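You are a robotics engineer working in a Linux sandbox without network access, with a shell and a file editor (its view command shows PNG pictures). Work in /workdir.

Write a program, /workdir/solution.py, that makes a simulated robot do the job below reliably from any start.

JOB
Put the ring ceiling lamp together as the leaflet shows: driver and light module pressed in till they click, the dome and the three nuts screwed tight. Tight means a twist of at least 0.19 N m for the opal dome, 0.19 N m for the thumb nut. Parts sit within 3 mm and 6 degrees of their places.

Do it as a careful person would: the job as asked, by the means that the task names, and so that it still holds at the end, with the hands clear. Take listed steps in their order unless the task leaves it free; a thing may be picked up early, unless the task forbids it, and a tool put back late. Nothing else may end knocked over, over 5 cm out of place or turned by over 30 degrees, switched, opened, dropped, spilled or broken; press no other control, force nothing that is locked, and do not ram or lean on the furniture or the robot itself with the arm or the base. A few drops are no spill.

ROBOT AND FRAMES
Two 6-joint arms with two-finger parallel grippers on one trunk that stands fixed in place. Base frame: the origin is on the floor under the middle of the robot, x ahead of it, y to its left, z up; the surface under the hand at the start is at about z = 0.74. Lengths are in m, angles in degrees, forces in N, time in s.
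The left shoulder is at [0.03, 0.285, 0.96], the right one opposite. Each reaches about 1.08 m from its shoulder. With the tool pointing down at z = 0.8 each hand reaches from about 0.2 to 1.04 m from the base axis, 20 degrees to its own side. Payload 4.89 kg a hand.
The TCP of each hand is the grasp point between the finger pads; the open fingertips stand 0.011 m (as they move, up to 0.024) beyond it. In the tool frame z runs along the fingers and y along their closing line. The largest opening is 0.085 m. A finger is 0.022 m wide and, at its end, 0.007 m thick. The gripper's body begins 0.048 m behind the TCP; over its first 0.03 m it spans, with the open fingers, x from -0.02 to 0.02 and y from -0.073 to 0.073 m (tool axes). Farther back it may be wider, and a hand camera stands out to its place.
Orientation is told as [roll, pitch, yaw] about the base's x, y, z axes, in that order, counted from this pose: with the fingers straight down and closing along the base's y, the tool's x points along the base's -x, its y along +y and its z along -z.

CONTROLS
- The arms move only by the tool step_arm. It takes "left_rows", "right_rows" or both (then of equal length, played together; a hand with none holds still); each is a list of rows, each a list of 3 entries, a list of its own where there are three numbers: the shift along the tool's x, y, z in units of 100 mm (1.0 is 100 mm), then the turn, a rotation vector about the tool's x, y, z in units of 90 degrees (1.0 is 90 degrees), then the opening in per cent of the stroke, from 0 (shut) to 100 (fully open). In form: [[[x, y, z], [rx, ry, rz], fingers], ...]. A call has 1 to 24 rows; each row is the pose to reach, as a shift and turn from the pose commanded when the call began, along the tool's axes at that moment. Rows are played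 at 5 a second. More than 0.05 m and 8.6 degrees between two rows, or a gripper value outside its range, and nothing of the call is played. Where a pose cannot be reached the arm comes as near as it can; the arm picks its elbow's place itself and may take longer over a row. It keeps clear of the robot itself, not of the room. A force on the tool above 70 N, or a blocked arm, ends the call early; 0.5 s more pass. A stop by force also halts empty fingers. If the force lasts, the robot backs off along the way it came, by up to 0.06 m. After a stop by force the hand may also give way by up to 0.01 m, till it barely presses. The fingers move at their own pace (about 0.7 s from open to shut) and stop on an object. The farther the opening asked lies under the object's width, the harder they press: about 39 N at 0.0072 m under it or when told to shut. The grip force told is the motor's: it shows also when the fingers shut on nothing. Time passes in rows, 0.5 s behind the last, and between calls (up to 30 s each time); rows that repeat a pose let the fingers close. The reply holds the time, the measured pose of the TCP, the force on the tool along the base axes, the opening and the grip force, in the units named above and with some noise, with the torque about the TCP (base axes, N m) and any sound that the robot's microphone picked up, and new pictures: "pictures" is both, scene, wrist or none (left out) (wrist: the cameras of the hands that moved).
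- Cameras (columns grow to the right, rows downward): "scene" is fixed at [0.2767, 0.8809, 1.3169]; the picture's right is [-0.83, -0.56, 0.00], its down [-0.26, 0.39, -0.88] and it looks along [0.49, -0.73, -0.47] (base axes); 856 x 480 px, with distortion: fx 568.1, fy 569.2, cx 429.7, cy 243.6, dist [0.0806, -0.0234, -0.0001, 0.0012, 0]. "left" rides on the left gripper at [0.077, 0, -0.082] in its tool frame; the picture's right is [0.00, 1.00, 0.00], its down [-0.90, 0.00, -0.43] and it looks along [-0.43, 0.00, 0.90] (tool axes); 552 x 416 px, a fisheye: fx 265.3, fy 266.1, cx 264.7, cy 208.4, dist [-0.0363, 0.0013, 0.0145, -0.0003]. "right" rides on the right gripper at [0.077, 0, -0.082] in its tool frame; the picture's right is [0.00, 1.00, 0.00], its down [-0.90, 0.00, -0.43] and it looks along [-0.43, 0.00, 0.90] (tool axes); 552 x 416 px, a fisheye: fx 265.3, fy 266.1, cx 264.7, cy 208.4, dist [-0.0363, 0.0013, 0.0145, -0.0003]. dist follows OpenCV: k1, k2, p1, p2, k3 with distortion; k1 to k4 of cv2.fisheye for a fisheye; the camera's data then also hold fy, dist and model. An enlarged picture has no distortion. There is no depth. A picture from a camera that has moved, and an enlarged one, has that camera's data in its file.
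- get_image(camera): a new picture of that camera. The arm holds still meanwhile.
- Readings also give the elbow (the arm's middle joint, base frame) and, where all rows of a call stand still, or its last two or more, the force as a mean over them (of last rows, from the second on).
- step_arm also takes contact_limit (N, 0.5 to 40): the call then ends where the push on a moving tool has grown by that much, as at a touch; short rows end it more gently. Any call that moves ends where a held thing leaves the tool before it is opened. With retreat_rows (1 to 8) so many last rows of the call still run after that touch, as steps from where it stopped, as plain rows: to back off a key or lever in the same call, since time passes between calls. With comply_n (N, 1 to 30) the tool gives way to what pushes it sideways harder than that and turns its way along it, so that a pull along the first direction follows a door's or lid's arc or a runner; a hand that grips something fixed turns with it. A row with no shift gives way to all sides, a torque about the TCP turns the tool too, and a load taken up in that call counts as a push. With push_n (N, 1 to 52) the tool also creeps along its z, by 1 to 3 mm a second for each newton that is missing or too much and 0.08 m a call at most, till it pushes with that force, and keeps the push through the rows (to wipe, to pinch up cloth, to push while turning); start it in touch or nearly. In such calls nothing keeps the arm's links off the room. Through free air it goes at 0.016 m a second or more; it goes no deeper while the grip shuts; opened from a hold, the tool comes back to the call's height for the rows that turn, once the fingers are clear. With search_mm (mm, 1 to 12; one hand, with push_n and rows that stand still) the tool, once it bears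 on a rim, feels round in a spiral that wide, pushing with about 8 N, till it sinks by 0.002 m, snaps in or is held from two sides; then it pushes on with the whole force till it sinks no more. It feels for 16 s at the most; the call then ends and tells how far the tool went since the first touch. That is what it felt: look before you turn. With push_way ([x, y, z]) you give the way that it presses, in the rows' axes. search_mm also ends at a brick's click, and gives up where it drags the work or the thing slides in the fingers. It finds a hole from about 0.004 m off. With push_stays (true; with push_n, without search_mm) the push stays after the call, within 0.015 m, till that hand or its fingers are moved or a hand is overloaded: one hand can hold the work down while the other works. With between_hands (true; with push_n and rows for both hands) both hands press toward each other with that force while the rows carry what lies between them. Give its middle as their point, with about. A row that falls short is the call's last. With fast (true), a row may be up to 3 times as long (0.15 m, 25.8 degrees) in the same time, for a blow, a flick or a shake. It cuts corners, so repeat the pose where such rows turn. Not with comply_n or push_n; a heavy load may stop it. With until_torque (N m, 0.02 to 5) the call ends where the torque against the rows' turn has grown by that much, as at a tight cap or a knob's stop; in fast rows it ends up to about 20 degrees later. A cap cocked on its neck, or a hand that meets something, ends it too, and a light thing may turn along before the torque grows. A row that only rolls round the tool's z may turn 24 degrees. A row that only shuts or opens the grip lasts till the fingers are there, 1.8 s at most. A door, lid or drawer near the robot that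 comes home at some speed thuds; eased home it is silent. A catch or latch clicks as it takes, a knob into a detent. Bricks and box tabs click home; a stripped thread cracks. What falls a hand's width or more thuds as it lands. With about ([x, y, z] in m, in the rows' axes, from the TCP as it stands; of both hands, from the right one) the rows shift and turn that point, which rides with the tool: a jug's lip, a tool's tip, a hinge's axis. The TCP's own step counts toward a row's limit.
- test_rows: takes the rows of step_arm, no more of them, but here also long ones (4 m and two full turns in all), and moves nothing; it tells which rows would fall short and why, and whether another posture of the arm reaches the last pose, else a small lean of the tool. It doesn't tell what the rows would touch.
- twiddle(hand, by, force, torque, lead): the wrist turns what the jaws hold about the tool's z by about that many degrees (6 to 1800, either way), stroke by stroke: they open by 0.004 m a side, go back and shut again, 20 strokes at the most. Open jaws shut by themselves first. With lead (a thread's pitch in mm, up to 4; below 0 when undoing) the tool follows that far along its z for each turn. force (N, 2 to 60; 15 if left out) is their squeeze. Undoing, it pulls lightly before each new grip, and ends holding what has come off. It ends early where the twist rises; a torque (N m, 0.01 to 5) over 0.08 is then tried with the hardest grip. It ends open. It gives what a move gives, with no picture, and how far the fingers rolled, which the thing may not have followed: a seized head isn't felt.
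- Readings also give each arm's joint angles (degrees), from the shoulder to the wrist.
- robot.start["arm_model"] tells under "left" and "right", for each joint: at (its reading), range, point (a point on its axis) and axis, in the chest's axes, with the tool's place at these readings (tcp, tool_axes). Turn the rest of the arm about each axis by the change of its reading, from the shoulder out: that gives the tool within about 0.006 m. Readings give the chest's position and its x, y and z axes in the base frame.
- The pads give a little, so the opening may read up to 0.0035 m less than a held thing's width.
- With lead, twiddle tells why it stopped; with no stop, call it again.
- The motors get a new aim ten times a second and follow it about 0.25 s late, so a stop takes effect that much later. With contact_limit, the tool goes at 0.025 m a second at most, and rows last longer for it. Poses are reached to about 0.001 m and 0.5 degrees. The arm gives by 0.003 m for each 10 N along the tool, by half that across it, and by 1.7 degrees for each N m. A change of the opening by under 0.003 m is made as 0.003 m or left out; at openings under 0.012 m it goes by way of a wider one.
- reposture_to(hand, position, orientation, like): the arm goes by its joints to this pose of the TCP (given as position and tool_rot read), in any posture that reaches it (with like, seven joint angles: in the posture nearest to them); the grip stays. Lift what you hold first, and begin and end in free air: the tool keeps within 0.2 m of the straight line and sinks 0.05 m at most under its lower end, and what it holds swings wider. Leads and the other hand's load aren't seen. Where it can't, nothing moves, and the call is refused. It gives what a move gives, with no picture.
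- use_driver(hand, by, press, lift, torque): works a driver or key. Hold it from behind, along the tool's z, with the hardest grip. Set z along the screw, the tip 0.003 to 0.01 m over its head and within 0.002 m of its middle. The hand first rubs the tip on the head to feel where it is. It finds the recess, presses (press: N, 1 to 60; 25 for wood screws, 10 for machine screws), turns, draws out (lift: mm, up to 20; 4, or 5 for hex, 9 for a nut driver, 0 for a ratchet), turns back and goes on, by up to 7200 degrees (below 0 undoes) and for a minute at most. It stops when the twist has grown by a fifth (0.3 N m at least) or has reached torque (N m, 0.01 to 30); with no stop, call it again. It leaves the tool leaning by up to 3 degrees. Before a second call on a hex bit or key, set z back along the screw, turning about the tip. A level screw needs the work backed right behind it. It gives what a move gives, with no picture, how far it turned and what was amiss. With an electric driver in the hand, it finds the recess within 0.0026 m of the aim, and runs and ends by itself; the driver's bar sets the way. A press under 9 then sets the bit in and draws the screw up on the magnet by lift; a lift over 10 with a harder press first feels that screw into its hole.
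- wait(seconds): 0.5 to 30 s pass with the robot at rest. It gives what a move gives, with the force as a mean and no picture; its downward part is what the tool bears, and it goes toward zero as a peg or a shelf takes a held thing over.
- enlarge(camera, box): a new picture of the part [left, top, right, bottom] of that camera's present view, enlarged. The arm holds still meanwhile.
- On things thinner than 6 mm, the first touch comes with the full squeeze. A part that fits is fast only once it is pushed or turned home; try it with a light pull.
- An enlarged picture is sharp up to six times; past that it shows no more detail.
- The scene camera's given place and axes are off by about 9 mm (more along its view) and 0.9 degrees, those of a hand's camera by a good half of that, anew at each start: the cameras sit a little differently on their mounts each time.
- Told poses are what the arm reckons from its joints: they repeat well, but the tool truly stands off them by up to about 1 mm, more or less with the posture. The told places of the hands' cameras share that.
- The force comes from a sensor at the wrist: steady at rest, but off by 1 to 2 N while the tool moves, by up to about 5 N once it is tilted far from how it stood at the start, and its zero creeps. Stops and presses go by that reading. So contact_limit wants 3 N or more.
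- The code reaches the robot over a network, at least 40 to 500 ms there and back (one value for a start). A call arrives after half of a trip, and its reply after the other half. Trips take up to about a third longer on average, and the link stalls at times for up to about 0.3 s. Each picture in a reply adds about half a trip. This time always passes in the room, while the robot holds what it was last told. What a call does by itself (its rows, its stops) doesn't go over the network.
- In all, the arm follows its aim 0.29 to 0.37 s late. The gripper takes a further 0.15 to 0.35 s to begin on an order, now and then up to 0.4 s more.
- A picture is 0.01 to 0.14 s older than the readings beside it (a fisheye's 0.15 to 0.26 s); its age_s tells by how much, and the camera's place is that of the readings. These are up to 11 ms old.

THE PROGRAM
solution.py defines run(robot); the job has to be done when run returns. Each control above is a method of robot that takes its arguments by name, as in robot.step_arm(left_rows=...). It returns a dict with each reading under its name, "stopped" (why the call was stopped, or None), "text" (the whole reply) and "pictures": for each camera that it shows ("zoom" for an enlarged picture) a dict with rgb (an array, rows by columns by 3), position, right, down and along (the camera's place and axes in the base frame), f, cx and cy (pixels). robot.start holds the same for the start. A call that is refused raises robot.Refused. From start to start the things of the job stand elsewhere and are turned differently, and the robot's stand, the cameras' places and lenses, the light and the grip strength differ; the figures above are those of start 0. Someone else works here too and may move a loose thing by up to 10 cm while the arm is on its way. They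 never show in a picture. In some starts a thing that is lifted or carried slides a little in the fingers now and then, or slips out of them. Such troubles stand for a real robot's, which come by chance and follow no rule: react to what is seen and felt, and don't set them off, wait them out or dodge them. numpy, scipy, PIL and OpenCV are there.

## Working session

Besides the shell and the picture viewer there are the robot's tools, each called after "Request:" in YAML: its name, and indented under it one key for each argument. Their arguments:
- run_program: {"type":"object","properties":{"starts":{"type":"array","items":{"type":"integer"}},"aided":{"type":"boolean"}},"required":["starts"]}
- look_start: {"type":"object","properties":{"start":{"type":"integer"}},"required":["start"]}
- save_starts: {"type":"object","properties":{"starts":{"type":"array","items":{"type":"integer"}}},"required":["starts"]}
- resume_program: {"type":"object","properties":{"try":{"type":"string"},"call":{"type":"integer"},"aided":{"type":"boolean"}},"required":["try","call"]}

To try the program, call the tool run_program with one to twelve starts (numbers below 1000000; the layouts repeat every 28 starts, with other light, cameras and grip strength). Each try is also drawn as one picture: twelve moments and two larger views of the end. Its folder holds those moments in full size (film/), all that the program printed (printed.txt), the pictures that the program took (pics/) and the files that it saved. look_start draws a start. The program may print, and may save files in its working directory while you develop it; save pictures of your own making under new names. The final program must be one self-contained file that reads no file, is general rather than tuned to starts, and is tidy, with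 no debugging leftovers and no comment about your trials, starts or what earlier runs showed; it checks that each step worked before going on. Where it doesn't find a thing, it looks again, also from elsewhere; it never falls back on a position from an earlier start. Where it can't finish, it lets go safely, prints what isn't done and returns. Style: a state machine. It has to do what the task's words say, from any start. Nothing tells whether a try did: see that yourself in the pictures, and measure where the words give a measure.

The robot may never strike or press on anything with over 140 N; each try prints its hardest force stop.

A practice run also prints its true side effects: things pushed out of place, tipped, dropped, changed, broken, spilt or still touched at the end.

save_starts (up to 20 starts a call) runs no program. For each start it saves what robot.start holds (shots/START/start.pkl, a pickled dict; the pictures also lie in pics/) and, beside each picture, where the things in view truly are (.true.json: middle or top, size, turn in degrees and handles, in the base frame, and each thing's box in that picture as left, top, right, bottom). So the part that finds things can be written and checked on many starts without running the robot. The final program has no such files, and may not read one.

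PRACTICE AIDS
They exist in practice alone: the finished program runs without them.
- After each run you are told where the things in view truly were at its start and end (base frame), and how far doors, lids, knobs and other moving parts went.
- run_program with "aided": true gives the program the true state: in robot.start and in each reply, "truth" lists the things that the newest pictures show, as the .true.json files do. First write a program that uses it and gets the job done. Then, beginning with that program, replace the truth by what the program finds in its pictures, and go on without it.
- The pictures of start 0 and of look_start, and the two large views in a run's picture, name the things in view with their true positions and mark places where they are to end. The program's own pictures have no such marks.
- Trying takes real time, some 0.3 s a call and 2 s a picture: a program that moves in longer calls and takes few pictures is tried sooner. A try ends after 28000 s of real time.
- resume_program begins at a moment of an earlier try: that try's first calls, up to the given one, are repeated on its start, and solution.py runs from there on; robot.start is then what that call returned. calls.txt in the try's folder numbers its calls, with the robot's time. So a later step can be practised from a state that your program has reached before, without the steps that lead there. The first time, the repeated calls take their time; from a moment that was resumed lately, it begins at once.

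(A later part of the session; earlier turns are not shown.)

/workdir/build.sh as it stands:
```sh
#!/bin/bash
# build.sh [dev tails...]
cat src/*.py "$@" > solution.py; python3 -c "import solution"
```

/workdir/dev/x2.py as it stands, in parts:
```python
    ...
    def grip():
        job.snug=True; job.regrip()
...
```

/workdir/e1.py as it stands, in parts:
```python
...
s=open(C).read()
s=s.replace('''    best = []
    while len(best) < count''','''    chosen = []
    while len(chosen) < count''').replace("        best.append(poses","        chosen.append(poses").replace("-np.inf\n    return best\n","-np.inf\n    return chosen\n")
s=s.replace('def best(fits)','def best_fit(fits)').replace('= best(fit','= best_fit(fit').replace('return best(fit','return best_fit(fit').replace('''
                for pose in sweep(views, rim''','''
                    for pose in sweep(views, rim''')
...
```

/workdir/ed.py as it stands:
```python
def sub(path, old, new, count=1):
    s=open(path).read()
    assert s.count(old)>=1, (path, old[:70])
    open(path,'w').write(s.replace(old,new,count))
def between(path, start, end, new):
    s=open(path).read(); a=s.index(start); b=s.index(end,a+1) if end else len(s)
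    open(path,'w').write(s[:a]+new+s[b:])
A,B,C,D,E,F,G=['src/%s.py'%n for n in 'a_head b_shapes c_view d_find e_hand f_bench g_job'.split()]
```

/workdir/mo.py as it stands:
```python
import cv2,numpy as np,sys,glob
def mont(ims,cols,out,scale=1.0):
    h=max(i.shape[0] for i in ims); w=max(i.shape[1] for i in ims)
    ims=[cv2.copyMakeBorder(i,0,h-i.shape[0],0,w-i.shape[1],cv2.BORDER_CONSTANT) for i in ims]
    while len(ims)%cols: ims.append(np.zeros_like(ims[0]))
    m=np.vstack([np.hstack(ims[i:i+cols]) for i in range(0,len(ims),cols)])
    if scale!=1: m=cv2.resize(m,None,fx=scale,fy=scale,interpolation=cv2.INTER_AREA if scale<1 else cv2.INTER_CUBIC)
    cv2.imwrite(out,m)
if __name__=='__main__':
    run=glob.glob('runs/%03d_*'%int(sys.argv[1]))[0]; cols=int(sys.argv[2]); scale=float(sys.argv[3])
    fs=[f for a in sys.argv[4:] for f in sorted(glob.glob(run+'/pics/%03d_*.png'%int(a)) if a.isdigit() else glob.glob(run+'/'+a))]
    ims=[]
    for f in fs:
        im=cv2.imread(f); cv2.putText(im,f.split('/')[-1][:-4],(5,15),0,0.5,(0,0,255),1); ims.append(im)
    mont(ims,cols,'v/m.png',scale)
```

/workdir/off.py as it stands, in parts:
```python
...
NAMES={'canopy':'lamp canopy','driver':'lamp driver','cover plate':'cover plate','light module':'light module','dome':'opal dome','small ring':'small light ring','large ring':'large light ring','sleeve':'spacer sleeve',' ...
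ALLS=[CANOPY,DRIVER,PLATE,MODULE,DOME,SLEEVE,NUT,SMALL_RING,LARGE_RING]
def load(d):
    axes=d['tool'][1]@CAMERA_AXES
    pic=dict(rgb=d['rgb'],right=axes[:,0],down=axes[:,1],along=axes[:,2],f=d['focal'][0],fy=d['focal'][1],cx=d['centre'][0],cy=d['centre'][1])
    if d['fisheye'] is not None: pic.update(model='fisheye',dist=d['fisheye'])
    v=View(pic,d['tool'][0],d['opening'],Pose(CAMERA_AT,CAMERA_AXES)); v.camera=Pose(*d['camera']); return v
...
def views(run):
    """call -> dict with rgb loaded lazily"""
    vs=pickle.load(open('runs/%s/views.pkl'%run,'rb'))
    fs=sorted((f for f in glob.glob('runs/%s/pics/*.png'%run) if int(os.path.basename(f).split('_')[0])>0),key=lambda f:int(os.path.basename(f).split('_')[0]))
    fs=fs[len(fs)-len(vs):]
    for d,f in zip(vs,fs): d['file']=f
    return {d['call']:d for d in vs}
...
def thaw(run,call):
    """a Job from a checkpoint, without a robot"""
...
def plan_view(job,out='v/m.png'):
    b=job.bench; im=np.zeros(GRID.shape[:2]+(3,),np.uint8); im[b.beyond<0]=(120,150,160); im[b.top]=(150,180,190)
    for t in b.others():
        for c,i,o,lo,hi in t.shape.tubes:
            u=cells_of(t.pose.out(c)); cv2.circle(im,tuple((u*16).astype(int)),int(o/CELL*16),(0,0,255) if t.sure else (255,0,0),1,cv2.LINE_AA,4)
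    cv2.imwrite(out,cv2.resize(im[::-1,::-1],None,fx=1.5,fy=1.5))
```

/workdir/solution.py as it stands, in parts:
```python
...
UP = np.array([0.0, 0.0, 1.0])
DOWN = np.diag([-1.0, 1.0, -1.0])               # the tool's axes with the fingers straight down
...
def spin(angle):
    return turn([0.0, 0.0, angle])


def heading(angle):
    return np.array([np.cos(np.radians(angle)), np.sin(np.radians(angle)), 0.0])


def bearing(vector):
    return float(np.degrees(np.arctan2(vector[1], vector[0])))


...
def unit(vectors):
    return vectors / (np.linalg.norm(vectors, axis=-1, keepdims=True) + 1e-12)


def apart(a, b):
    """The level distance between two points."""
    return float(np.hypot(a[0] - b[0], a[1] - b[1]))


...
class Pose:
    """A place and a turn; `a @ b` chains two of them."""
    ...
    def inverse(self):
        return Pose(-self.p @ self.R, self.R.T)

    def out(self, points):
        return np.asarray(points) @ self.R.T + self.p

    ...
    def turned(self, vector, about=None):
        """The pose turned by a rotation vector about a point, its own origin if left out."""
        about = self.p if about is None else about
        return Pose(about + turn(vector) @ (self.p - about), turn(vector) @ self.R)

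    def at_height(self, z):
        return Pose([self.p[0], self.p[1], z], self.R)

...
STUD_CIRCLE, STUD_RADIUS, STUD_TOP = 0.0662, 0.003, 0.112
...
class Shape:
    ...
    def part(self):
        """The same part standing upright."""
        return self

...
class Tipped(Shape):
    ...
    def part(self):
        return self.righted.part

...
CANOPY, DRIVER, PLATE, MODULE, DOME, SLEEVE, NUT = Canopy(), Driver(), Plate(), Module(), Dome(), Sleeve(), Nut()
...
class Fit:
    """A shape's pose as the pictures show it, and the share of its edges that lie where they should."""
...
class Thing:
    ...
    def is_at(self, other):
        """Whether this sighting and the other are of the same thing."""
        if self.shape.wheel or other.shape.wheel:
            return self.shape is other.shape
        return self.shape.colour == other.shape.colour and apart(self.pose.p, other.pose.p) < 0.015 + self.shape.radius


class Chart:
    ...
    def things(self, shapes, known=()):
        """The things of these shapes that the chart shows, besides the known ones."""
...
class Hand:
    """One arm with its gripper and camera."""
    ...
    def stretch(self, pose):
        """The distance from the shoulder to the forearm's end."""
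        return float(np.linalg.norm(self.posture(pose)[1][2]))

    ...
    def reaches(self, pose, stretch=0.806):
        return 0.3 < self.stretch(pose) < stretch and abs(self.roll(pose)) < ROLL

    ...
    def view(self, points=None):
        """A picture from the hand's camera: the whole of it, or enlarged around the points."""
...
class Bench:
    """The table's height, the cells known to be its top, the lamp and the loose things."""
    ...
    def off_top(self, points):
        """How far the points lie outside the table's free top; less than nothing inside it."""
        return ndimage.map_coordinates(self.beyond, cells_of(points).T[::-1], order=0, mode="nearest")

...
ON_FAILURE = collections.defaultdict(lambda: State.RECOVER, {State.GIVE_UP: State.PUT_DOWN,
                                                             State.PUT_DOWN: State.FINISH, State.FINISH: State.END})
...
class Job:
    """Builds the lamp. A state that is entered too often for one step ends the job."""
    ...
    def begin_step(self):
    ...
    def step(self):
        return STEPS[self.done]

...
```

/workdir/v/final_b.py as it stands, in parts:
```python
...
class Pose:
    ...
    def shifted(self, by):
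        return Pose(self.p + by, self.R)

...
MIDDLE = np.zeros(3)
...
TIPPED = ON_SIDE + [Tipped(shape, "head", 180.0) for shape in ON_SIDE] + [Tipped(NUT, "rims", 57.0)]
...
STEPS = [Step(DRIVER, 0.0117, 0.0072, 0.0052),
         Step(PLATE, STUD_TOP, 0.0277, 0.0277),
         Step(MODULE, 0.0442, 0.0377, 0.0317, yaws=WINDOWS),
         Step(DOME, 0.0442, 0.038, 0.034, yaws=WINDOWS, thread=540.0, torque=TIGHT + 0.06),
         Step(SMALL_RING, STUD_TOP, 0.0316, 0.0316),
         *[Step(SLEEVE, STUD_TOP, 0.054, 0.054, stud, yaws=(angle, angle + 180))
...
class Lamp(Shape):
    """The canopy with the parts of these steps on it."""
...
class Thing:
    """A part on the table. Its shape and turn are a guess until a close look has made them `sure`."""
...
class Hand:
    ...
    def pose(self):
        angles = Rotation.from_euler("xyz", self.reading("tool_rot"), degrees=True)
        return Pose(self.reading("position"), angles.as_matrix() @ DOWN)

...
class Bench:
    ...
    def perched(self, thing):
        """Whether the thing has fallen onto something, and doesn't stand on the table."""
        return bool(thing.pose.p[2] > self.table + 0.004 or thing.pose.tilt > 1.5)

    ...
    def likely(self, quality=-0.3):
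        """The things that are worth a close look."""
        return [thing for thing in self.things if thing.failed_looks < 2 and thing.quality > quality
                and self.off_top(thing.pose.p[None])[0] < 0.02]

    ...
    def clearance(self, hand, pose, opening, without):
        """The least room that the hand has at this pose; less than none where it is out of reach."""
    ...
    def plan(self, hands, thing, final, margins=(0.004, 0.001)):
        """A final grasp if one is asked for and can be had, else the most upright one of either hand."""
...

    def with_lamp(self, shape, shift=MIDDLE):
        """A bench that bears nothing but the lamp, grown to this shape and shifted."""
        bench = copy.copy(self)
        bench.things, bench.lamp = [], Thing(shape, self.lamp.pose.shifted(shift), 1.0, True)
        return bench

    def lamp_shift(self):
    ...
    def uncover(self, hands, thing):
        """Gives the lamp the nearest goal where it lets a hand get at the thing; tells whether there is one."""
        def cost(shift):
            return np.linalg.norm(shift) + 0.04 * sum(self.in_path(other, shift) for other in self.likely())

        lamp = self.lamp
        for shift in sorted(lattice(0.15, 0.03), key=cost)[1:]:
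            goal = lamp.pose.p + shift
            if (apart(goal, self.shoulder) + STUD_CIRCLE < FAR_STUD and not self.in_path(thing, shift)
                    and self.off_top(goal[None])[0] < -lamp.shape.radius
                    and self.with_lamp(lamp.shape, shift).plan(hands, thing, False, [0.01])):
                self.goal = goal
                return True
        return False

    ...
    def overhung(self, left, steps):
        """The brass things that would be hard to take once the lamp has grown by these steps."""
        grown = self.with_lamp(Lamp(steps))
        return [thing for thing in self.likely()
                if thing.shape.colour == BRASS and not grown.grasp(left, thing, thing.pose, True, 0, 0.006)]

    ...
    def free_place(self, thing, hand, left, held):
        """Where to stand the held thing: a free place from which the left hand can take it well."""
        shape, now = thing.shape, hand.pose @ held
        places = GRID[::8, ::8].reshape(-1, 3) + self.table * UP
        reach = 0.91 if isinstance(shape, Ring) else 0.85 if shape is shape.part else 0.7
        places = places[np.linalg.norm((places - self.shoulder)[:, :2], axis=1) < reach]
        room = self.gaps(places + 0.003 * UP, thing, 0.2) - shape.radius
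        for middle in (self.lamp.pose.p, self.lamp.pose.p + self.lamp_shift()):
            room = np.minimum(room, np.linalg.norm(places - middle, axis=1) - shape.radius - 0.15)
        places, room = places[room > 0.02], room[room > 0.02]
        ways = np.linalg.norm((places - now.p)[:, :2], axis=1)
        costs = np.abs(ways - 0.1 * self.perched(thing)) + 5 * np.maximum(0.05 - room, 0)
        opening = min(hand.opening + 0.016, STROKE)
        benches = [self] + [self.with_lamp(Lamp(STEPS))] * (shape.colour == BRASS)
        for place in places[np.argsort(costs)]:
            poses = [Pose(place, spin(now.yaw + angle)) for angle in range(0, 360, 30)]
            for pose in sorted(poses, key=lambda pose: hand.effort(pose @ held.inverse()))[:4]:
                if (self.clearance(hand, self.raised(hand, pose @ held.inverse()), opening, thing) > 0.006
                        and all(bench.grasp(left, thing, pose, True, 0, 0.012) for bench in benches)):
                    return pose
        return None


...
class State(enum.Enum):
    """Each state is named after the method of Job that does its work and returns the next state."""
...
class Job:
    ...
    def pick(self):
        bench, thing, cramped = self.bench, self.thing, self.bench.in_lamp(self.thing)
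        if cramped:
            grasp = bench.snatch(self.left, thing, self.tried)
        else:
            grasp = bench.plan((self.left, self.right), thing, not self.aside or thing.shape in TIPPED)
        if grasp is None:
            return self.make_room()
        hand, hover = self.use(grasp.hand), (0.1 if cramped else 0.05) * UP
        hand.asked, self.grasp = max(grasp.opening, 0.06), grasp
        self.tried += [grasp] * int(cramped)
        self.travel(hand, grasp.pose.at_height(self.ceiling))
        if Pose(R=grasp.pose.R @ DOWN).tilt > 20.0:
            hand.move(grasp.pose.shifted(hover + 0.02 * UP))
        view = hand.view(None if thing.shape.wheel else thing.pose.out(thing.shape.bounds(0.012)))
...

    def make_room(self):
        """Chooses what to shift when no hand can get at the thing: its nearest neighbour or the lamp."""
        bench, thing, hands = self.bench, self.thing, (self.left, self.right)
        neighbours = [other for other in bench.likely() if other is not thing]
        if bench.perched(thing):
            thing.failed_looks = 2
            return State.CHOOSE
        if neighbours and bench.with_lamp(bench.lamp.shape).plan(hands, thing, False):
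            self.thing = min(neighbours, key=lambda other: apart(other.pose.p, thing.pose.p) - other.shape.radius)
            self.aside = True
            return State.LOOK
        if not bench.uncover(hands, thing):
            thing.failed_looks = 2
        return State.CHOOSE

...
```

View /workdir/v/m.png

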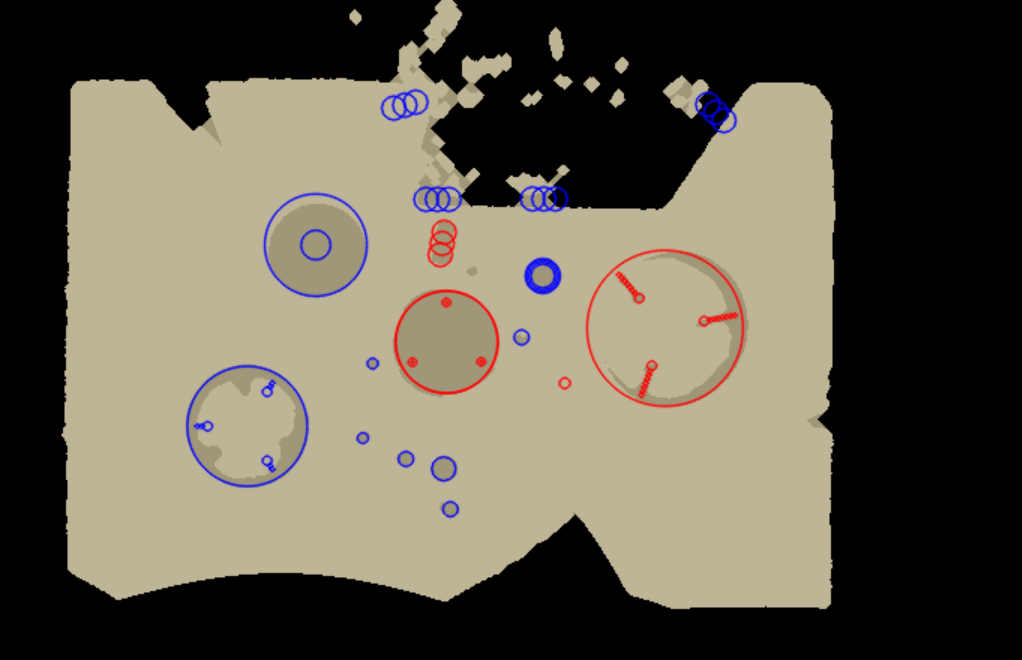

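```bash
cd /workdir; cat > q.py <<'E'
from ed import *
sub(F,'''    def with_lamp(self, shape, shift=MIDDLE):
        """A bench that bears nothing but the lamp, grown to this shape and shifted."""
        bench = copy.copy(self)
        bench.things, bench.lamp = [], Thing(shape, self.lamp.pose.shifted(shift), 1.0, True)
        return bench
''','''    def only(self, things=(), lamp=None, shift=MIDDLE):
        """A bench that bears nothing but these things and the lamp, maybe grown to another shape or shifted."""
        bench = copy.copy(self)
        bench.things = list(things)
        bench.lamp = Thing(lamp or self.lamp.shape, self.lamp.pose.shifted(shift), 1.0, True)
        return bench
''')
sub(F,"self.with_lamp(lamp.shape, shift).plan(","self.only(shift=shift).plan(")
sub(F,"grown = self.with_lamp(Lamp(steps))","grown = self.only(lamp=Lamp(steps))")
sub(F,"[self.with_lamp(Lamp(STEPS))]","[self.only(lamp=Lamp(STEPS))]")
sub(G,'''            grasp = bench.plan((self.left, self.right), thing, not self.aside or thing.shape in TIPPED)
''','''            wish = (self.left, self.right), thing, not self.aside or thing.shape in TIPPED
            grasp = bench.plan(*wish) or bench.only(bench.likely()).plan(*wish)
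''')
between(G,"    def make_room(self):","        if not bench.uncover(",'''    def make_room(self):
        """Chooses what to shift when no hand can get at the thing: the neighbour most in the way, or the lamp."""
        bench, thing, hands = self.bench, self.thing, (self.left, self.right)
        neighbours = [other for other in bench.likely() if other is not thing]
        if bench.perched(thing):
            thing.failed_looks = 2
            return State.CHOOSE
        grasp = bench.only().plan(hands, thing, False)
        if neighbours and grasp:
            self.thing, self.aside = min(neighbours, key=lambda other: bench.only([other]).clearance(
                grasp.hand, grasp.pose, grasp.opening, thing)), True
            return State.LOOK
''')
E
python3 q.py; grep -n "with_lamp" src/* dev/*; sed -n '/^class Fit/,/^def /p' src/c_view.py; grep -n "Fit\b" src/c_view.py | head; cat dev/common.py | head -20; sed -n '/^def fingertip/,/^def /p' src/*.py
```

```text
class Fit:
    """A shape's pose as the pictures show it, and the share of its edges that lie where they should."""

    def __init__(self, shape, pose, share, count):
        self.shape, self.pose, self.share, self.count = shape, pose, share, count


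def best_fit(fits):
156:class Fit:
191:    return Fit(shape, pose, good.sum() / max(len(good), 12), len(good))

# ---- development only ----
import pickle,json
LOG=[]
_fit=fit
def draw(view,fits,others=()):
    im=view.rgb[:,:,::-1].astype(np.uint8).copy()
    for f in fits:
        p,n,s,px,ok=view.match(f.shape,f.pose,others,.0008)
        if len(p):
            for u,g in zip(view.project(p),ok&(np.abs(s)<np.maximum(.9*px,.0004))): cv2.circle(im,tuple((u*16).astype(int)),14,(0,255,0) if g else (0,0,255),-1,cv2.LINE_AA,4)
    return im
def P(pose): return '(%s | lean %s yaw %.2f)'%((pose.p*1000).round(2).tolist(),lean_of(pose.R[:,2]*np.sign(pose.R[2,2]))[:2].round(2).tolist(),(pose if pose.R[2,2]>0 else Pose(R=pose.R@DOWN)).yaw)
def F(f): return '%s %s share %.2f n %d sd %s'%(f.shape.name,P(f.pose),f.share,f.count,np.r_[f.spread[:3]*1000,np.degrees(f.spread[3:])].round(2).tolist())
def extra(r):
    return ' ; '.join(l for l in r['text'].split('\n') if not l.startswith(('left_','right_','clock','chest')) and 'joints allow' not in l)
def show(h,tag=''):
    print('%s t=%.0f %s F %s T %s w %.1f g %s %s'%(tag,h.reply['clock'],P(h.pose),h.reading('force').tolist(),h.reading('torque').tolist(),h.opening*1000,h.reading('gripper_force'),extra(h.reply)))
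def around(shape,pose,margin=.01):
    r=shape.radius+margin; top=STUD_TOP if shape is CANOPY else shape.height
def fingertip(opening):
    """How far the fingertips stand beyond the TCP."""
    return float(np.sqrt(0.0575 ** 2 - (opening / 2 - 0.0054) ** 2) - 0.0332)


def gripper_boxes(opening):
```

```bash
cd /workdir; cat > mc.py <<'E'
"""Offline stress test of the planner with a kinematic stand-in for the robot and perfect sight."""
from off import *
import solution as S, zlib, traceback
from multiprocessing import Pool
BY={v:k for k,v in NAMES.items()}; SH={s.name:s for s in ALLS}
class World: pass
W=World()
class FakeView:
    def __init__(self,hand): self.tool=hand.pose; self.camera=hand.pose@hand.mount; self.opening=hand.opening
def lies(part):
    return [part]+[t for t in TIPPED if t.part is part and not (part is DOME)]
def clear(shape,p,me):
    b=W.job.bench
    if b.off_top(np.array([p]))[0]>-shape.radius-.01: return False
    if apart(p,W.lamp.p)<(CANOPY.radius if not shape.wheel and shape.height<.03 else b.lamp.shape.radius)+shape.radius+.002: return False
    for t in W.things:
        if t is me: continue
        d=apart(p,t.pose.p)
        if d<shape.radius+t.shape.radius+.002 and not (isinstance(t.shape,Ring) and not shape.wheel and d<.055-shape.radius): return False
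    return True
def play(self,poses,**o):
    self.resting=self.parked=False
    for p in poses:
        if not (0.25<self.stretch(p)<.83): W.ev.append('unreach %s %.3f'%(W.state,self.stretch(p))); break
    before=self.aim; self.aim=poses[-1]; r=self.reply
    r[self.name+'_position']=self.aim.p; r[self.name+'_tool_rot']=Rotation.from_matrix(self.aim.R@DOWN).as_euler('xyz',degrees=True)
    r[self.name+'_force']=[0,0,0]; r['stopped']=None; r['text']=''
    if W.hand is self and W.grip is not None and self.asked>0:
        if W.grip!='stud':
            t,h=W.grip; full=self.aim@h@t.shape.frame
            t.shape=min(lies(t.shape.part),key=lambda s:abs(s.frame.R[2,2]-full.R[2,2])+.1*abs(s.frame.R[2,1]-full.R[2,1])*(s.part is DRIVER))
            mid=full.out(t.shape.part.height/2*UP); z=full.R[:,2]
            yaw=full.yaw if t.shape is t.shape.part else bearing(-z) if t.shape.period==360 else bearing(full.R[:,1])*(t.shape.part is DRIVER)
            t.pose=Pose(mid,spin(yaw)).at_height(.74); W.things.append(t)
            if not clear(t.shape,t.pose.p,t): W.ev.append('set on something %s'%t.shape.name)
        W.grip=W.hand=None
    if self.asked==0 and W.hand is None and self.opening>0.005:
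        tip=self.aim.out([0,0,.018])
        if W.state=='DRAW_LAMP': W.grip,W.hand='stud',self; r[self.name+'_opening']=.006; return True
        t=min(W.things,key=lambda t:apart(t.pose.p,W.job.thing.pose.p)+(t.shape.part is not W.job.thing.shape.part))
        if apart(t.pose.p,W.job.thing.pose.p)<.008:
            W.things.remove(t); W.grip,W.hand=(t,self.aim.inverse()@t.pose),self; r[self.name+'_opening']=W.job.grasp.width
            W.slip=W.rng.random()<W.p_slip; W.home=t.pose; return True
    if W.hand is self and W.grip=='stud':
        for k in range(10):
            a,b=before.p+(self.aim.p-before.p)*k/10,before.p+(self.aim.p-before.p)*(k+1)/10
            arm=(a-W.lamp.p)*[1,1,0]; d=b-a; n=np.cross(UP,unit(arm))
            W.lamp=W.lamp.turned(np.degrees(.6*(d@n)/STUD_CIRCLE)*UP,a).shifted(d)
        for t in W.things:
            if apart(t.pose.p,W.lamp.p)<CANOPY.radius+t.shape.radius-.003: W.ev.append('lamp pushed '+t.shape.name)
        return True
    if W.hand is self:
        if W.slip and self.aim.p[2]>.8:
            t,h=W.grip; W.grip=W.hand=None; r[self.name+'_opening']=0.0; part=t.shape.part
            t.shape=part if part.wheel or W.rng.random()<.35 else lies(part)[W.rng.integers(len(lies(part)))]
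            for k in range(200):
                p=W.home.p+np.r_[W.rng.normal(0,.005 if part.wheel else .03,2),0]*(k<199)
                if clear(t.shape,p,t): break
            t.pose=Pose(p,spin(W.home.yaw if part.wheel else W.rng.uniform(0,360))); W.things.append(t); W.ev.append('(slip %s)'%t.shape.name)
            self.aim=before; r[self.name+'_position']=before.p; r['stopped']='left'; return False
        return True
    r[self.name+'_opening']=self.asked
    return True
def nearest(shapes,p,reach):
    ts=[t for t in W.things if t.shape.part in shapes and apart(t.pose.p,p)<reach]
    return min(ts,key=lambda t:apart(t.pose.p,p),default=None)
def note(self,view,shapes):
    c=view.camera; mid=c.p+c.R[:,2]*(c.p[2]-.74)/-c.R[2,2]; R=1.1*(c.p[2]-.74)
    self.things=[t for t in self.things if t.quality<-.2 or apart(t.pose.p,mid)>R or any(w.shape.colour==t.shape.colour and w.shape.wheel==t.shape.wheel and apart(w.pose.p,t.pose.p)<(.006 if t.sure else .025) for w in W.things)]
    for w in W.things:
        if apart(w.pose.p,mid)<R and w.shape.part in shapes:
            new=Thing(w.shape.part,Pose(w.pose.p+np.r_[W.rng.normal(0,.001,2),0],w.pose.R if w.shape is DRIVER else None),1.4 if w.shape.wheel else .4)
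            same=[t for t in self.things if new.is_at(t)]
            if all(not t.sure and t.quality<new.quality for t in same):
                new.failed_looks=max([t.failed_looks for t in same],default=0); self.things=[t for t in self.things if t not in same]+[new]
def ident(view,shapes,place,reach,others):
    t=nearest(shapes,place,reach+.006); return Fit(t.shape,t.pose,.95,60) if t else Fit(shapes[0],Pose(place),.2,60)
def spot_(view,shape,pose,reach,others=(),**k):
    t=nearest([shape.part],pose.p,reach+.003); return Fit(shape,t.pose,.95,60) if t and t.shape is shape else Fit(shape,pose,.1,60)
def askew(views,shape,place,reach,others): return ident(None,[shape],place,reach,())
def lower(self):
    assert W.grip[0].shape.part is self.step.shape
    if not self.left.reaches(self.target,.815): W.ev.append('seat out of reach %s %.3f'%(self.step.shape.name,self.left.stretch(self.target)))
    W.grip=W.hand=None; self.placed=self.fixed=W.seated=True; self.left.aim=self.target; return State.RELEASE
def sits(self,view): s,W.seated=W.seated,False; return s
class NoChart:
    def __init__(self,*a): pass
    def strays(self,*a): return []
def install():
    Hand.play=play; Hand.rest=lambda self:None; Hand.view=lambda self,points=None:FakeView(self); Bench.note=note
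    S.identify=ident; S.spot=spot_; S.spot_askew=askew; S.Chart=NoChart
    S.spot_held=lambda view,shape,held:Fit(shape,view.tool@held,.9,50)
    Job.lower=lower; Job.sits=sits; Job.find_lamp=lambda self,*a:W.lamp
class Robot:
    class Refused(Exception): pass
def one(a,verbose=False):
    run,seed=a; install()
    cp=pickle.load(open('runs/%s/cp.pkl'%run,'rb')); call=min(cp); job=thaw(run,call); job.robot=Robot; job.begin_step()
    job.bench.__dict__.setdefault('goal',None)
    for h in (job.left,job.right): h.reply[h.name+'_opening']=.085
    W.job,W.rng,W.ev,W.grip,W.hand,W.seated,W.p_slip=job,np.random.default_rng(seed),[],None,None,False,.12
    W.things=[]; W.lamp=job.bench.lamp.pose
    for v in pickle.load(open('runs/%s/views.pkl'%run,'rb')):
        if v['call']>call: break
        for t in v['truth'] or []:
            if t['name'] in BY and t['name']!='lamp canopy' and not any(w.shape is SH[BY[t['name']]] and apart(w.pose.p,t['centre'])<(.2 if w.shape.wheel else .01) for w in W.things):
                W.things.append(Thing(SH[BY[t['name']]],Pose(t['centre'],spin(t['yaw'])).at_height(.74),1,True))
    if len(W.things)!=12: return run,seed,None,['things %d'%len(W.things)],0,0
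    enter=Job.enter; trail=[]; t0=time.process_time()
    def ent(state):
        W.state=state.name; trail.append(state.name)
        if verbose: print(state.name,job.done,job.thing and (job.thing.shape.name,job.thing.pose.p.round(3).tolist(),job.aside),W.lamp.p.round(3),len(W.ev) and W.ev[-1])
        if state is State.LOOK and W.rng.random()<.06:
            t=nearest([job.thing.shape.part],job.thing.pose.p,.03)
            for k in range(50 if t else 0):
                p=t.pose.p+W.rng.uniform(.03,.1)*heading(W.rng.uniform(0,360))
                if clear(t.shape,p,t): t.pose=Pose(p,spin(t.pose.yaw+W.rng.uniform(-30,30))); W.ev.append('(moved %s)'%t.shape.name); break
        try: return getattr(job,state.name.lower())()
        except Stopped: return ON_FAILURE[state]
    job.enter=ent
    import io,contextlib
    try:
        with contextlib.redirect_stdout(sys.stdout if verbose else io.StringIO()): job.run(State.CHOOSE)
    except Exception: W.ev.append(traceback.format_exc()[-400:])
    return run,seed,job.done,W.ev,trail.count('PICK'),time.process_time()-t0
if __name__=='__main__':
    if '_' in sys.argv[1]: print(one((sys.argv[1],int(sys.argv[2])),True)); plan_view(W.job); sys.exit()
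    runs=[f.split('/')[1] for f in sorted(glob.glob('runs/0*/cp.pkl')) if f.split('/')[1][:3] in('030','032','036','037','040','045')]
    jobs=[(runs[k%len(runs)],k) for k in range(int(sys.argv[1]),int(sys.argv[2]))]
    with Pool(2) as p:
        for r in p.imap_unordered(one,jobs):
            bad=[e for e in r[3] if e[0]!='(']
            print('FAIL' if r[2]!=12 else 'ok',r[0],r[1],'done',r[2],'picks',r[4],'cpu %.0f'%r[5],dict(collections.Counter(bad)),flush=True)
E
./build.sh dev/common.py; time OMP_NUM_THREADS=1 python3 mc.py 045_start76 1 | cut -c1-200 | (head -20; tail -5)
```

```text
CHOOSE 0 ('driver', [0.894, 0.165, 0.74], False) [0.729 0.157 0.74 ] 0
LOOK 0 ('driver', [0.894, 0.165, 0.74], False) [0.729 0.157 0.74 ] 0
PICK 0 ('driver', [0.893, 0.164, 0.74], False) [0.729 0.157 0.74 ] 0
ALIGN 0 ('driver', [0.893, 0.164, 0.74], False) [0.729 0.157 0.74 ] 0
LOWER 0 ('driver', [0.893, 0.164, 0.74], False) [0.729 0.157 0.74 ] 0
RELEASE 0 ('driver', [0.893, 0.164, 0.74], False) [0.729 0.157 0.74 ] 0
INSPECT 0 ('driver', [0.893, 0.164, 0.74], False) [0.729 0.157 0.74 ] 0
CHOOSE 1 ('driver', [0.893, 0.164, 0.74], False) [0.729 0.157 0.74 ] 0
LOOK 1 ('cover plate', [0.889, 0.372, 0.74], False) [0.729 0.157 0.74 ] 0
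PICK 1 ('cover plate', [0.89, 0.372, 0.74], False) [0.729 0.157 0.74 ] 0
ALIGN 1 ('cover plate', [0.89, 0.372, 0.74], False) [0.729 0.157 0.74 ] 0
LOWER 1 ('cover plate', [0.89, 0.372, 0.74], False) [0.729 0.157 0.74 ] 0
RELEASE 1 ('cover plate', [0.89, 0.372, 0.74], False) [0.729 0.157 0.74 ] 0
INSPECT 1 ('cover plate', [0.89, 0.372, 0.74], False) [0.729 0.157 0.74 ] 0
CHOOSE 2 ('cover plate', [0.89, 0.372, 0.74], False) [0.729 0.157 0.74 ] 0
LOOK 2 ('light module', [0.517, 0.162, 0.74], False) [0.729 0.157 0.74 ] 0
PICK 2 ('light module', [0.52, 0.168, 0.74], False) [0.729 0.157 0.74 ] 0
RECOVER 2 ('light module', [0.52, 0.168, 0.74], False) [0.729 0.157 0.74 ] (slip light module on its head)
INSPECT 2 ('light module', [0.52, 0.168, 0.74], False) [0.729 0.157 0.74 ] (slip light module on its head)
SEARCH 2 ('light module', [0.52, 0.168, 0.74], False) [0.729 0.157 0.74 ] (slip light module on its head)
RELEASE 11 ('nut', [0.5, 0.08, 0.74], False) [0.729 0.157 0.74 ] (slip nut on its side)
INSPECT 11 ('nut', [0.5, 0.08, 0.74], False) [0.729 0.157 0.74 ] (slip nut on its side)
CHOOSE 12 ('nut', [0.5, 0.08, 0.74], False) [0.729 0.157 0.74 ] (slip nut on its side)
FINISH 12 ('nut', [0.5, 0.08, 0.74], False) [0.729 0.157 0.74 ] (slip nut on its side)
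('045_start76', 1, 12, ['(slip light module on its head)', '(moved nut)', '(slip nut on its side)', '(slip nut on its side)'], 22, 3.942821524)
real	0m4.435s
user	0m4.368s
sys	0m0.062s
```

```bash
cd /workdir; time OMP_NUM_THREADS=1 timeout 560 python3 mc.py 0 130 > v/mc.txt; wc -l v/mc.txt; grep -v "{}" v/mc.txt | cut -c1-260; grep FAIL v/mc.txt | grep "{}"; sort -k7 -n -r v/mc.txt | head -5
```

```text
130 v/mc.txt
ok 040_start47 109 done 12 picks 31 cpu 7 {}
ok 037_start168 96 done 12 picks 31 cpu 5 {}
ok 030_start61 69 done 12 picks 31 cpu 6 {}
ok 040_start52 50 done 12 picks 29 cpu 5 {}
ok 030_start58 2 done 12 picks 29 cpu 8 {}
real	5m25.846s
user	10m41.447s
sys	0m0.794s
```

```bash
cd /workdir; (sed -i 's/with Pool(2) as p/with Pool(int(os.environ.get("NP",2))) as p/' mc.py; NP=1 OMP_NUM_THREADS=1 nohup nice -n 19 python3 mc.py 130 700 > v/mc2.txt 2>&1 &) ; sleep 5; for s in 70 72 81; do echo == $s; awk '/^c[0-9]+ t/{ if($4=="LOWER"){buf=""} if (prev=="LOWER" && $4!="RELEASE" && $4!="PRESS" && $4!="TURN") {printf "%s", buf; print $0} prev=$4 } {buf=buf $0 "\n"}' runs/045_start$s/log.txt | cut -c1-200; done; grep -n -A12 "PRESS" runs/045_start80/log.txt | cut -c1-200 | head -70
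```

```text
== 70
c98 t186 cpu27 LOWER cover plate w48.9
     f019 pic102 spot_held cover plate (712.7 126.7 860.0 l0.0,0.4 y-2.8) sh 0.92 n 159 held (-0.3 -0.2 25.0 l0.1,0.1 y-30.2)
     f020 pic106 spot_held cover plate (712.3 126.7 844.0 l0.0,0.3 y-2.8) sh 0.87 n 159 held (-0.3 -0.2 25.0 l0.1,-0.1 y-30.2)
     c107 l con8,com2 p[712.3, 126.8, 863.2] F[-0.2, -0.2, -1.1] T[-0.01, -0.03, 0.0] w48.9 g24 row 4: CONTACT 
     c108 l con8,com2 p[712.2, 126.8, 863.1] F[-0.4, -0.3, -0.9] T[0.06, 0.13, -0.04] w48.9 g24 row 3: CONTACT 
c109 t204 cpu29 ALIGN cover plate w48.9
== 72
c500 t889 cpu80 LOWER large ring w13.1
     f099 pic504 spot_held large ring (740.9 175.3 851.3 l-0.1,1.0 y148.4) sh 0.79 n 132 held (6.0 -124.1 44.0 l-2.4,0.3 y-56.9)
     f100 pic509 spot_held large ring (741.9 189.8 855.0 l0.0,-4.2 y154.4) sh 0.70 n 116 held (0.9 -125.4 37.6 l0.2,1.0 y-58.7)
c511 t907 cpu81 ALIGN large ring w11.5
== 81
c121 t229 cpu31 LOWER cover plate w48.6
     f023 pic125 spot_held cover plate (801.6 88.5 860.6 l-0.3,-0.2 y27.1) sh 0.94 n 147 held (-0.7 -0.0 25.4 l0.0,0.1 y-30.4)
     f024 pic129 spot_held cover plate (801.8 88.3 844.3 l-0.3,-0.1 y27.1) sh 0.82 n 147 held (-0.7 0.0 25.4 l0.0,0.1 y-30.4)
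     c130 l con8,com2 p[800.9, 88.4, 863.1] F[-1.1, 0.5, -1.8] T[-0.04, -0.09, -0.02] w48.6 g26 row 4: CONTACT 
     c131 l con8,com2 p[800.6, 88.6, 862.8] F[-1.0, -0.3, -1.9] T[0.05, -0.1, 0.01] w48.6 g27 row 3: CONTACT 
c132 t247 cpu33 ALIGN cover plate w48.6
71:c179 t322 cpu43 PRESS driver w85.3
72-c184 t335 cpu43 INSPECT driver w0.0
73-     f029 pic188 spot lamp (799.8 26.5 739.9 l-0.0,-0.0 y-63.5) sh 0.87 n 303
74-     lamp (799.6 26.3 740.0 l0.0,0.0 y-63.1)
75-     f030 pic188 spot driver (799.6 26.5 745.2 l-0.0,-0.2 y-60.4) sh 0.60 n 48
76:c188 t340 cpu43 PRESS driver w85.3
77-c193 t352 cpu43 INSPECT driver w0.0
78-     f031 pic197 spot lamp (799.9 26.4 739.9 l-0.0,-0.0 y-63.5) sh 0.88 n 304
79-     lamp (799.6 26.1 740.0 l0.0,0.0 y-63.1)
80-     f032 pic197 spot driver (799.6 26.3 745.1 l0.0,-0.3 y-60.5) sh 0.56 n 48
81:c197 t357 cpu43 PRESS driver w85.3
82-c202 t369 cpu43 INSPECT driver w0.0
83-     f033 pic206 spot lamp (799.9 26.3 739.9 l-0.0,-0.0 y-63.5) sh 0.87 n 305
84-     lamp (799.9 26.5 740.0 l0.0,0.0 y-63.5)
85-     f034 pic206 spot driver (800.0 29.0 743.6 l-0.0,0.0 y-63.4) sh 0.74 n 46
86-c206 t374 cpu43 SEARCH driver w85.3
87-c209 t376 cpu43 CHOOSE driver w85.3
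88-c209 t376 cpu43 LOOK driver w85.3 [driver (796.0 27.8 745.0 l0.0,0.0 y0.0) aside]
89-     f035 pic213 identify driver on its head (796.7 28.6 745.0 l-0.0,0.0 y26.5) sh 0.72 n 47 next driver 0.74, driver on its side 0.64, driver on its side 0.63
90-c213 t379 cpu47 CHOOSE driver w85.3
91-c213 t379 cpu47 LOOK driver w85.3 [driver (796.0 27.8 745.0 l0.0,0.0 y0.0) aside]
92-     f036 pic217 identify driver on its side (801.8 26.2 745.0 l0.0,-0.0 y26.6) sh 0.72 n 58 next driver on its side 0.71, driver on its head 0.60, driver 0.58
93-c217 t387 cpu52 CHOOSE driver w85.3
--
117:c275 t493 cpu63 PRESS driver w66.0
118-     c276 l pus20 p[799.7, 26.6, 771.8] F[-6.8, 5.0, 19.6] T[0.07, 0.31, 0.04] w66.0 g28  ['heard: snap']
119-c276 t495 cpu63 RELEASE driver w66.0
120-c279 t502 cpu63 INSPECT driver w77.2
121-     f047 pic283 spot lamp (800.0 26.3 739.9 l-0.0,-0.0 y-63.5) sh 0.89 n 313
122-     lamp (800.0 26.5 740.0 l0.0,0.0 y-63.5)
123-     f048 pic283 spot driver (800.0 26.2 744.8 l0.1,-0.0 y-63.7) sh 0.98 n 48
124-c283 t506 cpu63 CHOOSE cover plate w85.3
125-c283 t506 cpu63 LOOK cover plate w85.3 [cover plate (1023.6 201.4 740.0 l0.0,0.0 y0.0)]
126-     f049 pic286 identify cover plate (1023.5 200.9 739.6 l0.0,0.0 y25.9) sh 1.00 n 200 next 
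127-c286 t510 cpu64 PICK cover plate w85.3
128-     grasp ('left', '(1016.4 201.4 766.6 l-1.8,-24.9 y-4.1)', 0.0492, False, 'roll 1 stretch 0.781')
129-     f050 pic290 spot cover plate (1024.1 201.5 739.3 l-0.0,0.1 y25.9) sh 0.96 n 196
--
177:c396 t693 cpu77 PRESS light module w39.5
178-     c397 l pus20 p[801.3, 25.6, 809.6] F[-4.9, 2.6, 19.4] T[0.05, 0.09, 0.03] w39.5 g27  ['heard: snap']
179-c397 t696 cpu77 RELEASE light module w39.5
180-c400 t702 cpu77 INSPECT light module w51.2
181-     f071 pic404 spot lamp (800.5 26.0 740.0 l-0.0,0.0 y-63.0) sh 0.78 n 323
182-     lamp (799.8 26.2 740.0 l0.0,0.0 y-63.1)
183-     f072 pic404 spot light module (800.4 26.1 771.8 l0.3,0.4 y-63.1) sh 0.97 n 92
184-c404 t705 cpu78 CHOOSE dome w85.3
185-c404 t705 cpu78 LOOK dome w85.3 [dome (855.1 -233.2 740.0 l0.0,0.0 y0.0)]
186-     f073 pic410 identify dome (853.3 -229.3 740.7 l-0.0,0.0 y-0.6) sh 1.00 n 90 next 
187-c410 t717 cpu80 PICK dome w85.3
188-     grasp ('right', '(853.3 -229.3 767.9 l-0.0,0.0 y-0.6)', 0.058, False, 'roll -5 stretch 0.708')
189-     f074 pic413 spot dome (853.7 -229.5 741.1 l-0.0,0.0 y0.3) sh 1.00 n 90
```

```bash
cd /workdir; sed -n 50,118p runs/045_start80/log.txt | cut -c1-190; cat > q.py <<'E'
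from mo import *
import cv2,pickle
mont([cv2.imread('runs/045_start80/f%03d.jpg'%k) for k in (28,30,34,35,36,38)],3,'v/m.png',.8)
V=pickle.load(open('runs/045_start80/views.pkl','rb'))
for v in V:
    if 170<v['call']<240: print(v['call'],[(t['centre'],t['yaw'],t['tilt']) for t in v['truth'] if 'driver' in t['name']])
E
python3 q.py; sed -n '/c4[789][0-9] t.* LOOK large/,/c511 t907/p' runs/045_start72/log.txt | cut -c1-190 | tail -22
```

```text
c137 t242 cpu36 CHOOSE driver w85.3
c137 t242 cpu36 DRAW_LAMP driver w85.3
c142 t253 cpu36 INSPECT driver w40.0
     f022 pic146 spot lamp (818.2 5.8 740.0 l-0.0,0.0 y-69.0) sh 0.08 n 293
     lamp None
     f023 pic147 spot lamp (799.6 26.4 740.0 l-0.0,-0.0 y-63.4) sh 0.90 n 306
     lamp (799.2 26.4 740.0 l0.0,0.0 y-63.2)
     f024 pic150 spot lamp (799.6 25.9 739.9 l-0.0,0.0 y-63.4) sh 0.90 n 334
     lamp (799.6 26.1 740.0 l0.0,0.0 y-63.5)
c150 t264 cpu37 CHOOSE driver w85.3
c150 t264 cpu37 LOOK driver w85.3 [driver (757.4 -189.8 740.0 l0.0,0.0 y60.0)]
     f025 pic154 identify driver (757.1 -184.7 740.0 l0.0,0.0 y55.0) sh 0.97 n 90 next driver on its head 0.97, driver on its side 0.61, driver on its side 0.59
c154 t268 cpu41 PICK driver w85.3
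     grasp ('right', '(757.1 -184.7 765.3 l0.0,0.0 y-35.0)', 0.066, False, 'roll -44 stretch 0.627')
     f026 pic160 spot driver (758.6 -183.2 740.8 l0.0,0.0 y54.9) sh 0.99 n 90
     c166 r  p[758.5, -183.1, 809.6] F[0.4, -1.1, 0.2] T[0.14, 0.07, -0.01] w55.3 g0 row 4 (right hand): the held thing left the tool 
c166 t297 cpu42 RECOVER driver w55.3
c173 t309 cpu42 INSPECT driver w85.3
     f027 pic179 spot lamp (800.0 26.6 739.9 l-0.0,-0.0 y-63.4) sh 0.88 n 304
     lamp (799.9 26.3 740.0 l0.0,0.0 y-63.1)
     f028 pic179 spot driver (799.9 26.5 745.1 l-0.0,-0.2 y-60.5) sh 0.56 n 48
c179 t322 cpu43 PRESS driver w85.3
c184 t335 cpu43 INSPECT driver w0.0
     f029 pic188 spot lamp (799.8 26.5 739.9 l-0.0,-0.0 y-63.5) sh 0.87 n 303
     lamp (799.6 26.3 740.0 l0.0,0.0 y-63.1)
     f030 pic188 spot driver (799.6 26.5 745.2 l-0.0,-0.2 y-60.4) sh 0.60 n 48
c188 t340 cpu43 PRESS driver w85.3
c193 t352 cpu43 INSPECT driver w0.0
     f031 pic197 spot lamp (799.9 26.4 739.9 l-0.0,-0.0 y-63.5) sh 0.88 n 304
     lamp (799.6 26.1 740.0 l0.0,0.0 y-63.1)
     f032 pic197 spot driver (799.6 26.3 745.1 l0.0,-0.3 y-60.5) sh 0.56 n 48
c197 t357 cpu43 PRESS driver w85.3
c202 t369 cpu43 INSPECT driver w0.0
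     f033 pic206 spot lamp (799.9 26.3 739.9 l-0.0,-0.0 y-63.5) sh 0.87 n 305
     lamp (799.9 26.5 740.0 l0.0,0.0 y-63.5)
     f034 pic206 spot driver (800.0 29.0 743.6 l-0.0,0.0 y-63.4) sh 0.74 n 46
c206 t374 cpu43 SEARCH driver w85.3
c209 t376 cpu43 CHOOSE driver w85.3
c209 t376 cpu43 LOOK driver w85.3 [driver (796.0 27.8 745.0 l0.0,0.0 y0.0) aside]
     f035 pic213 identify driver on its head (796.7 28.6 745.0 l-0.0,0.0 y26.5) sh 0.72 n 47 next driver 0.74, driver on its side 0.64, driver on its side 0.63
c213 t379 cpu47 CHOOSE driver w85.3
c213 t379 cpu47 LOOK driver w85.3 [driver (796.0 27.8 745.0 l0.0,0.0 y0.0) aside]
     f036 pic217 identify driver on its side (801.8 26.2 745.0 l0.0,-0.0 y26.6) sh 0.72 n 58 next driver on its side 0.71, driver on its head 0.60, driver 0.58
c217 t387 cpu52 CHOOSE driver w85.3
c217 t387 cpu52 LOOK driver w85.3 [driver (759.9 -186.1 740.0 l0.0,0.0 y45.0)]
     f037 pic221 identify driver (759.1 -186.8 740.2 l0.0,0.0 y47.6) sh 0.97 n 90 next driver on its head 0.97
c221 t396 cpu57 PICK driver w85.3
     grasp ('right', '(759.1 -186.8 771.5 l0.0,0.0 y47.6)', 0.032, False, 'roll 39 stretch 0.628')
     f038 pic226 spot driver (759.4 -185.8 740.8 l0.0,0.0 y47.6) sh 1.00 n 90
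     f039 pic236 spot_held driver (759.1 -185.8 786.1 l0.1,-0.0 y47.2) sh 1.00 n 52 held (-0.7 0.4 30.4 l-0.1,-0.1 y0.5)
c236 t427 cpu57 SET_DOWN driver w32.0
     f040 pic239 spot_held driver (580.3 -220.9 760.2 l-0.1,0.2 y47.7) sh 1.00 n 52 held (-0.6 0.4 30.3 l-0.1,0.1 y0.5)
     c242 r con4 p[580.4, -221.1, 772.2] F[0.9, -0.3, 1.8] T[0.06, 0.09, 0.04] w32.0 g28 row 7 (right hand): CONTACT 
c244 t440 cpu57 CHOOSE driver w48.0
c244 t440 cpu57 LOOK driver w48.0 [driver (580.0 -220.0 740.0 l0.0,0.0 y47.3)]
     f041 pic251 identify driver (580.4 -221.4 739.9 l-0.0,-0.0 y47.8) sh 1.00 n 90 next driver on its head 1.00, driver on its side 0.70, driver on its side 0.68, light module on its side 0
c251 t453 cpu62 PICK driver w85.3
     grasp ('left', '(580.4 -221.4 766.1 l-0.0,-0.0 y-42.2)', 0.066, True, 'roll -0 stretch 0.718')
     f042 pic254 spot driver (580.5 -221.4 740.1 l0.0,0.0 y47.8) sh 0.99 n 90
     f043 pic263 spot_held driver (580.3 -221.2 784.4 l0.2,0.0 y48.0) sh 0.96 n 67 held (-0.0 0.3 26.2 l-0.2,-0.2 y-90.1)
c263 t473 cpu62 ALIGN driver w66.0
     f044 pic266 spot_held driver (799.5 26.2 883.6 l-0.2,0.1 y116.3) sh 1.00 n 67 held (0.1 0.1 26.0 l-0.2,0.0 y-90.0)
     f045 pic267 spot lamp (799.9 25.7 740.0 l-0.0,-0.0 y-63.4) sh 0.91 n 245
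     lamp (799.8 25.8 740.0 l0.0,0.0 y-63.4)
c267 t478 cpu62 LOWER driver w66.0
     f046 pic272 spot_held driver (799.9 26.1 759.6 l-0.5,0.2 y116.3) sh 0.94 n 67 held (0.1 0.1 26.0 l0.0,0.2 y-89.9)
     c275 l con6 p[799.8, 26.4, 773.4] F[0.9, 0.7, 0.9] T[-0.08, 0.13, -0.01] w66.0 g28 row 7: CONTACT 
c275 t493 cpu63 PRESS driver w66.0
     c276 l pus20 p[799.7, 26.6, 771.8] F[-6.8, 5.0, 19.6] T[0.07, 0.31, 0.04] w66.0 g28  ['heard: snap']
173 [([0.76, -0.186, 0.75], 48.0, 0)]
179 [([0.76, -0.186, 0.75], 48.0, 0)]
188 [([0.76, -0.186, 0.75], 48.0, 0)]
197 [([0.76, -0.186, 0.75], 48.0, 0)]
206 [([0.76, -0.186, 0.75], 48.0, 0)]
209 [([0.76, -0.186, 0.75], 48.0, 0)]
212 [([0.76, -0.186, 0.75], 48.0, 0)]
213 [([0.76, -0.186, 0.75], 48.0, 0)]
216 [([0.76, -0.186, 0.75], 48.0, 0)]
217 [([0.76, -0.186, 0.75], 48.0, 0)]
220 [([0.76, -0.186, 0.75], 48.0, 0)]
221 [([0.76, -0.186, 0.75], 48.0, 0)]
226 [([0.76, -0.186, 0.75], 48.0, 0)]
236 [([0.76, -0.186, 0.794], 48.0, 0)]
239 [([0.581, -0.221, 0.768], 48.0, 0)]
c480 t856 cpu78 LOOK large ring w41.2 [large ring (703.2 -211.6 740.0 l0.0,0.0 y55.9)]
     f094 pic484 identify large ring (702.5 -212.2 739.4 l0.0,0.0 y56.7) sh 0.92 n 216 next 
c484 t864 cpu79 PICK large ring w85.1
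     grasp ('left', '(709.6 -87.8 771.8 l0.0,0.0 y-3.3)', 0.011, True, 'roll 26 stretch 0.717')
     f095 pic487 spot large ring (703.6 -212.8 739.1 l0.0,0.0 y56.8) sh 0.93 n 227
     f096 pic496 spot_held large ring (703.2 -212.5 782.5 l1.1,-0.0 y56.3) sh 0.92 n 103 held (-0.5 -125.2 33.5 l-0.8,0.2 y-59.8)
c496 t883 cpu79 ALIGN large ring w11.5
     f097 pic499 spot_held large ring (739.9 177.3 880.2 l4.1,-2.2 y152.3) sh 0.30 n 89 held (1.6 -126.9 29.3 l1.8,-4.1 y-60.9)
     f098 pic500 spot lamp (740.0 181.6 740.0 l0.0,-0.0 y-88.0) sh 0.75 n 501
     lamp (740.3 182.0 740.0 l0.0,0.0 y-88.6)
c500 t889 cpu80 LOWER large ring w13.1
     f099 pic504 spot_held large ring (740.9 175.3 851.3 l-0.1,1.0 y148.4) sh 0.79 n 132 held (6.0 -124.1 44.0 l-2.4,0.3 y-56.9)
     f100 pic509 spot_held large ring (741.9 189.8 855.0 l0.0,-4.2 y154.4) sh 0.70 n 116 held (0.9 -125.4 37.6 l0.2,1.0 y-58.7)
c511 t907 cpu81 ALIGN large ring w11.5
```

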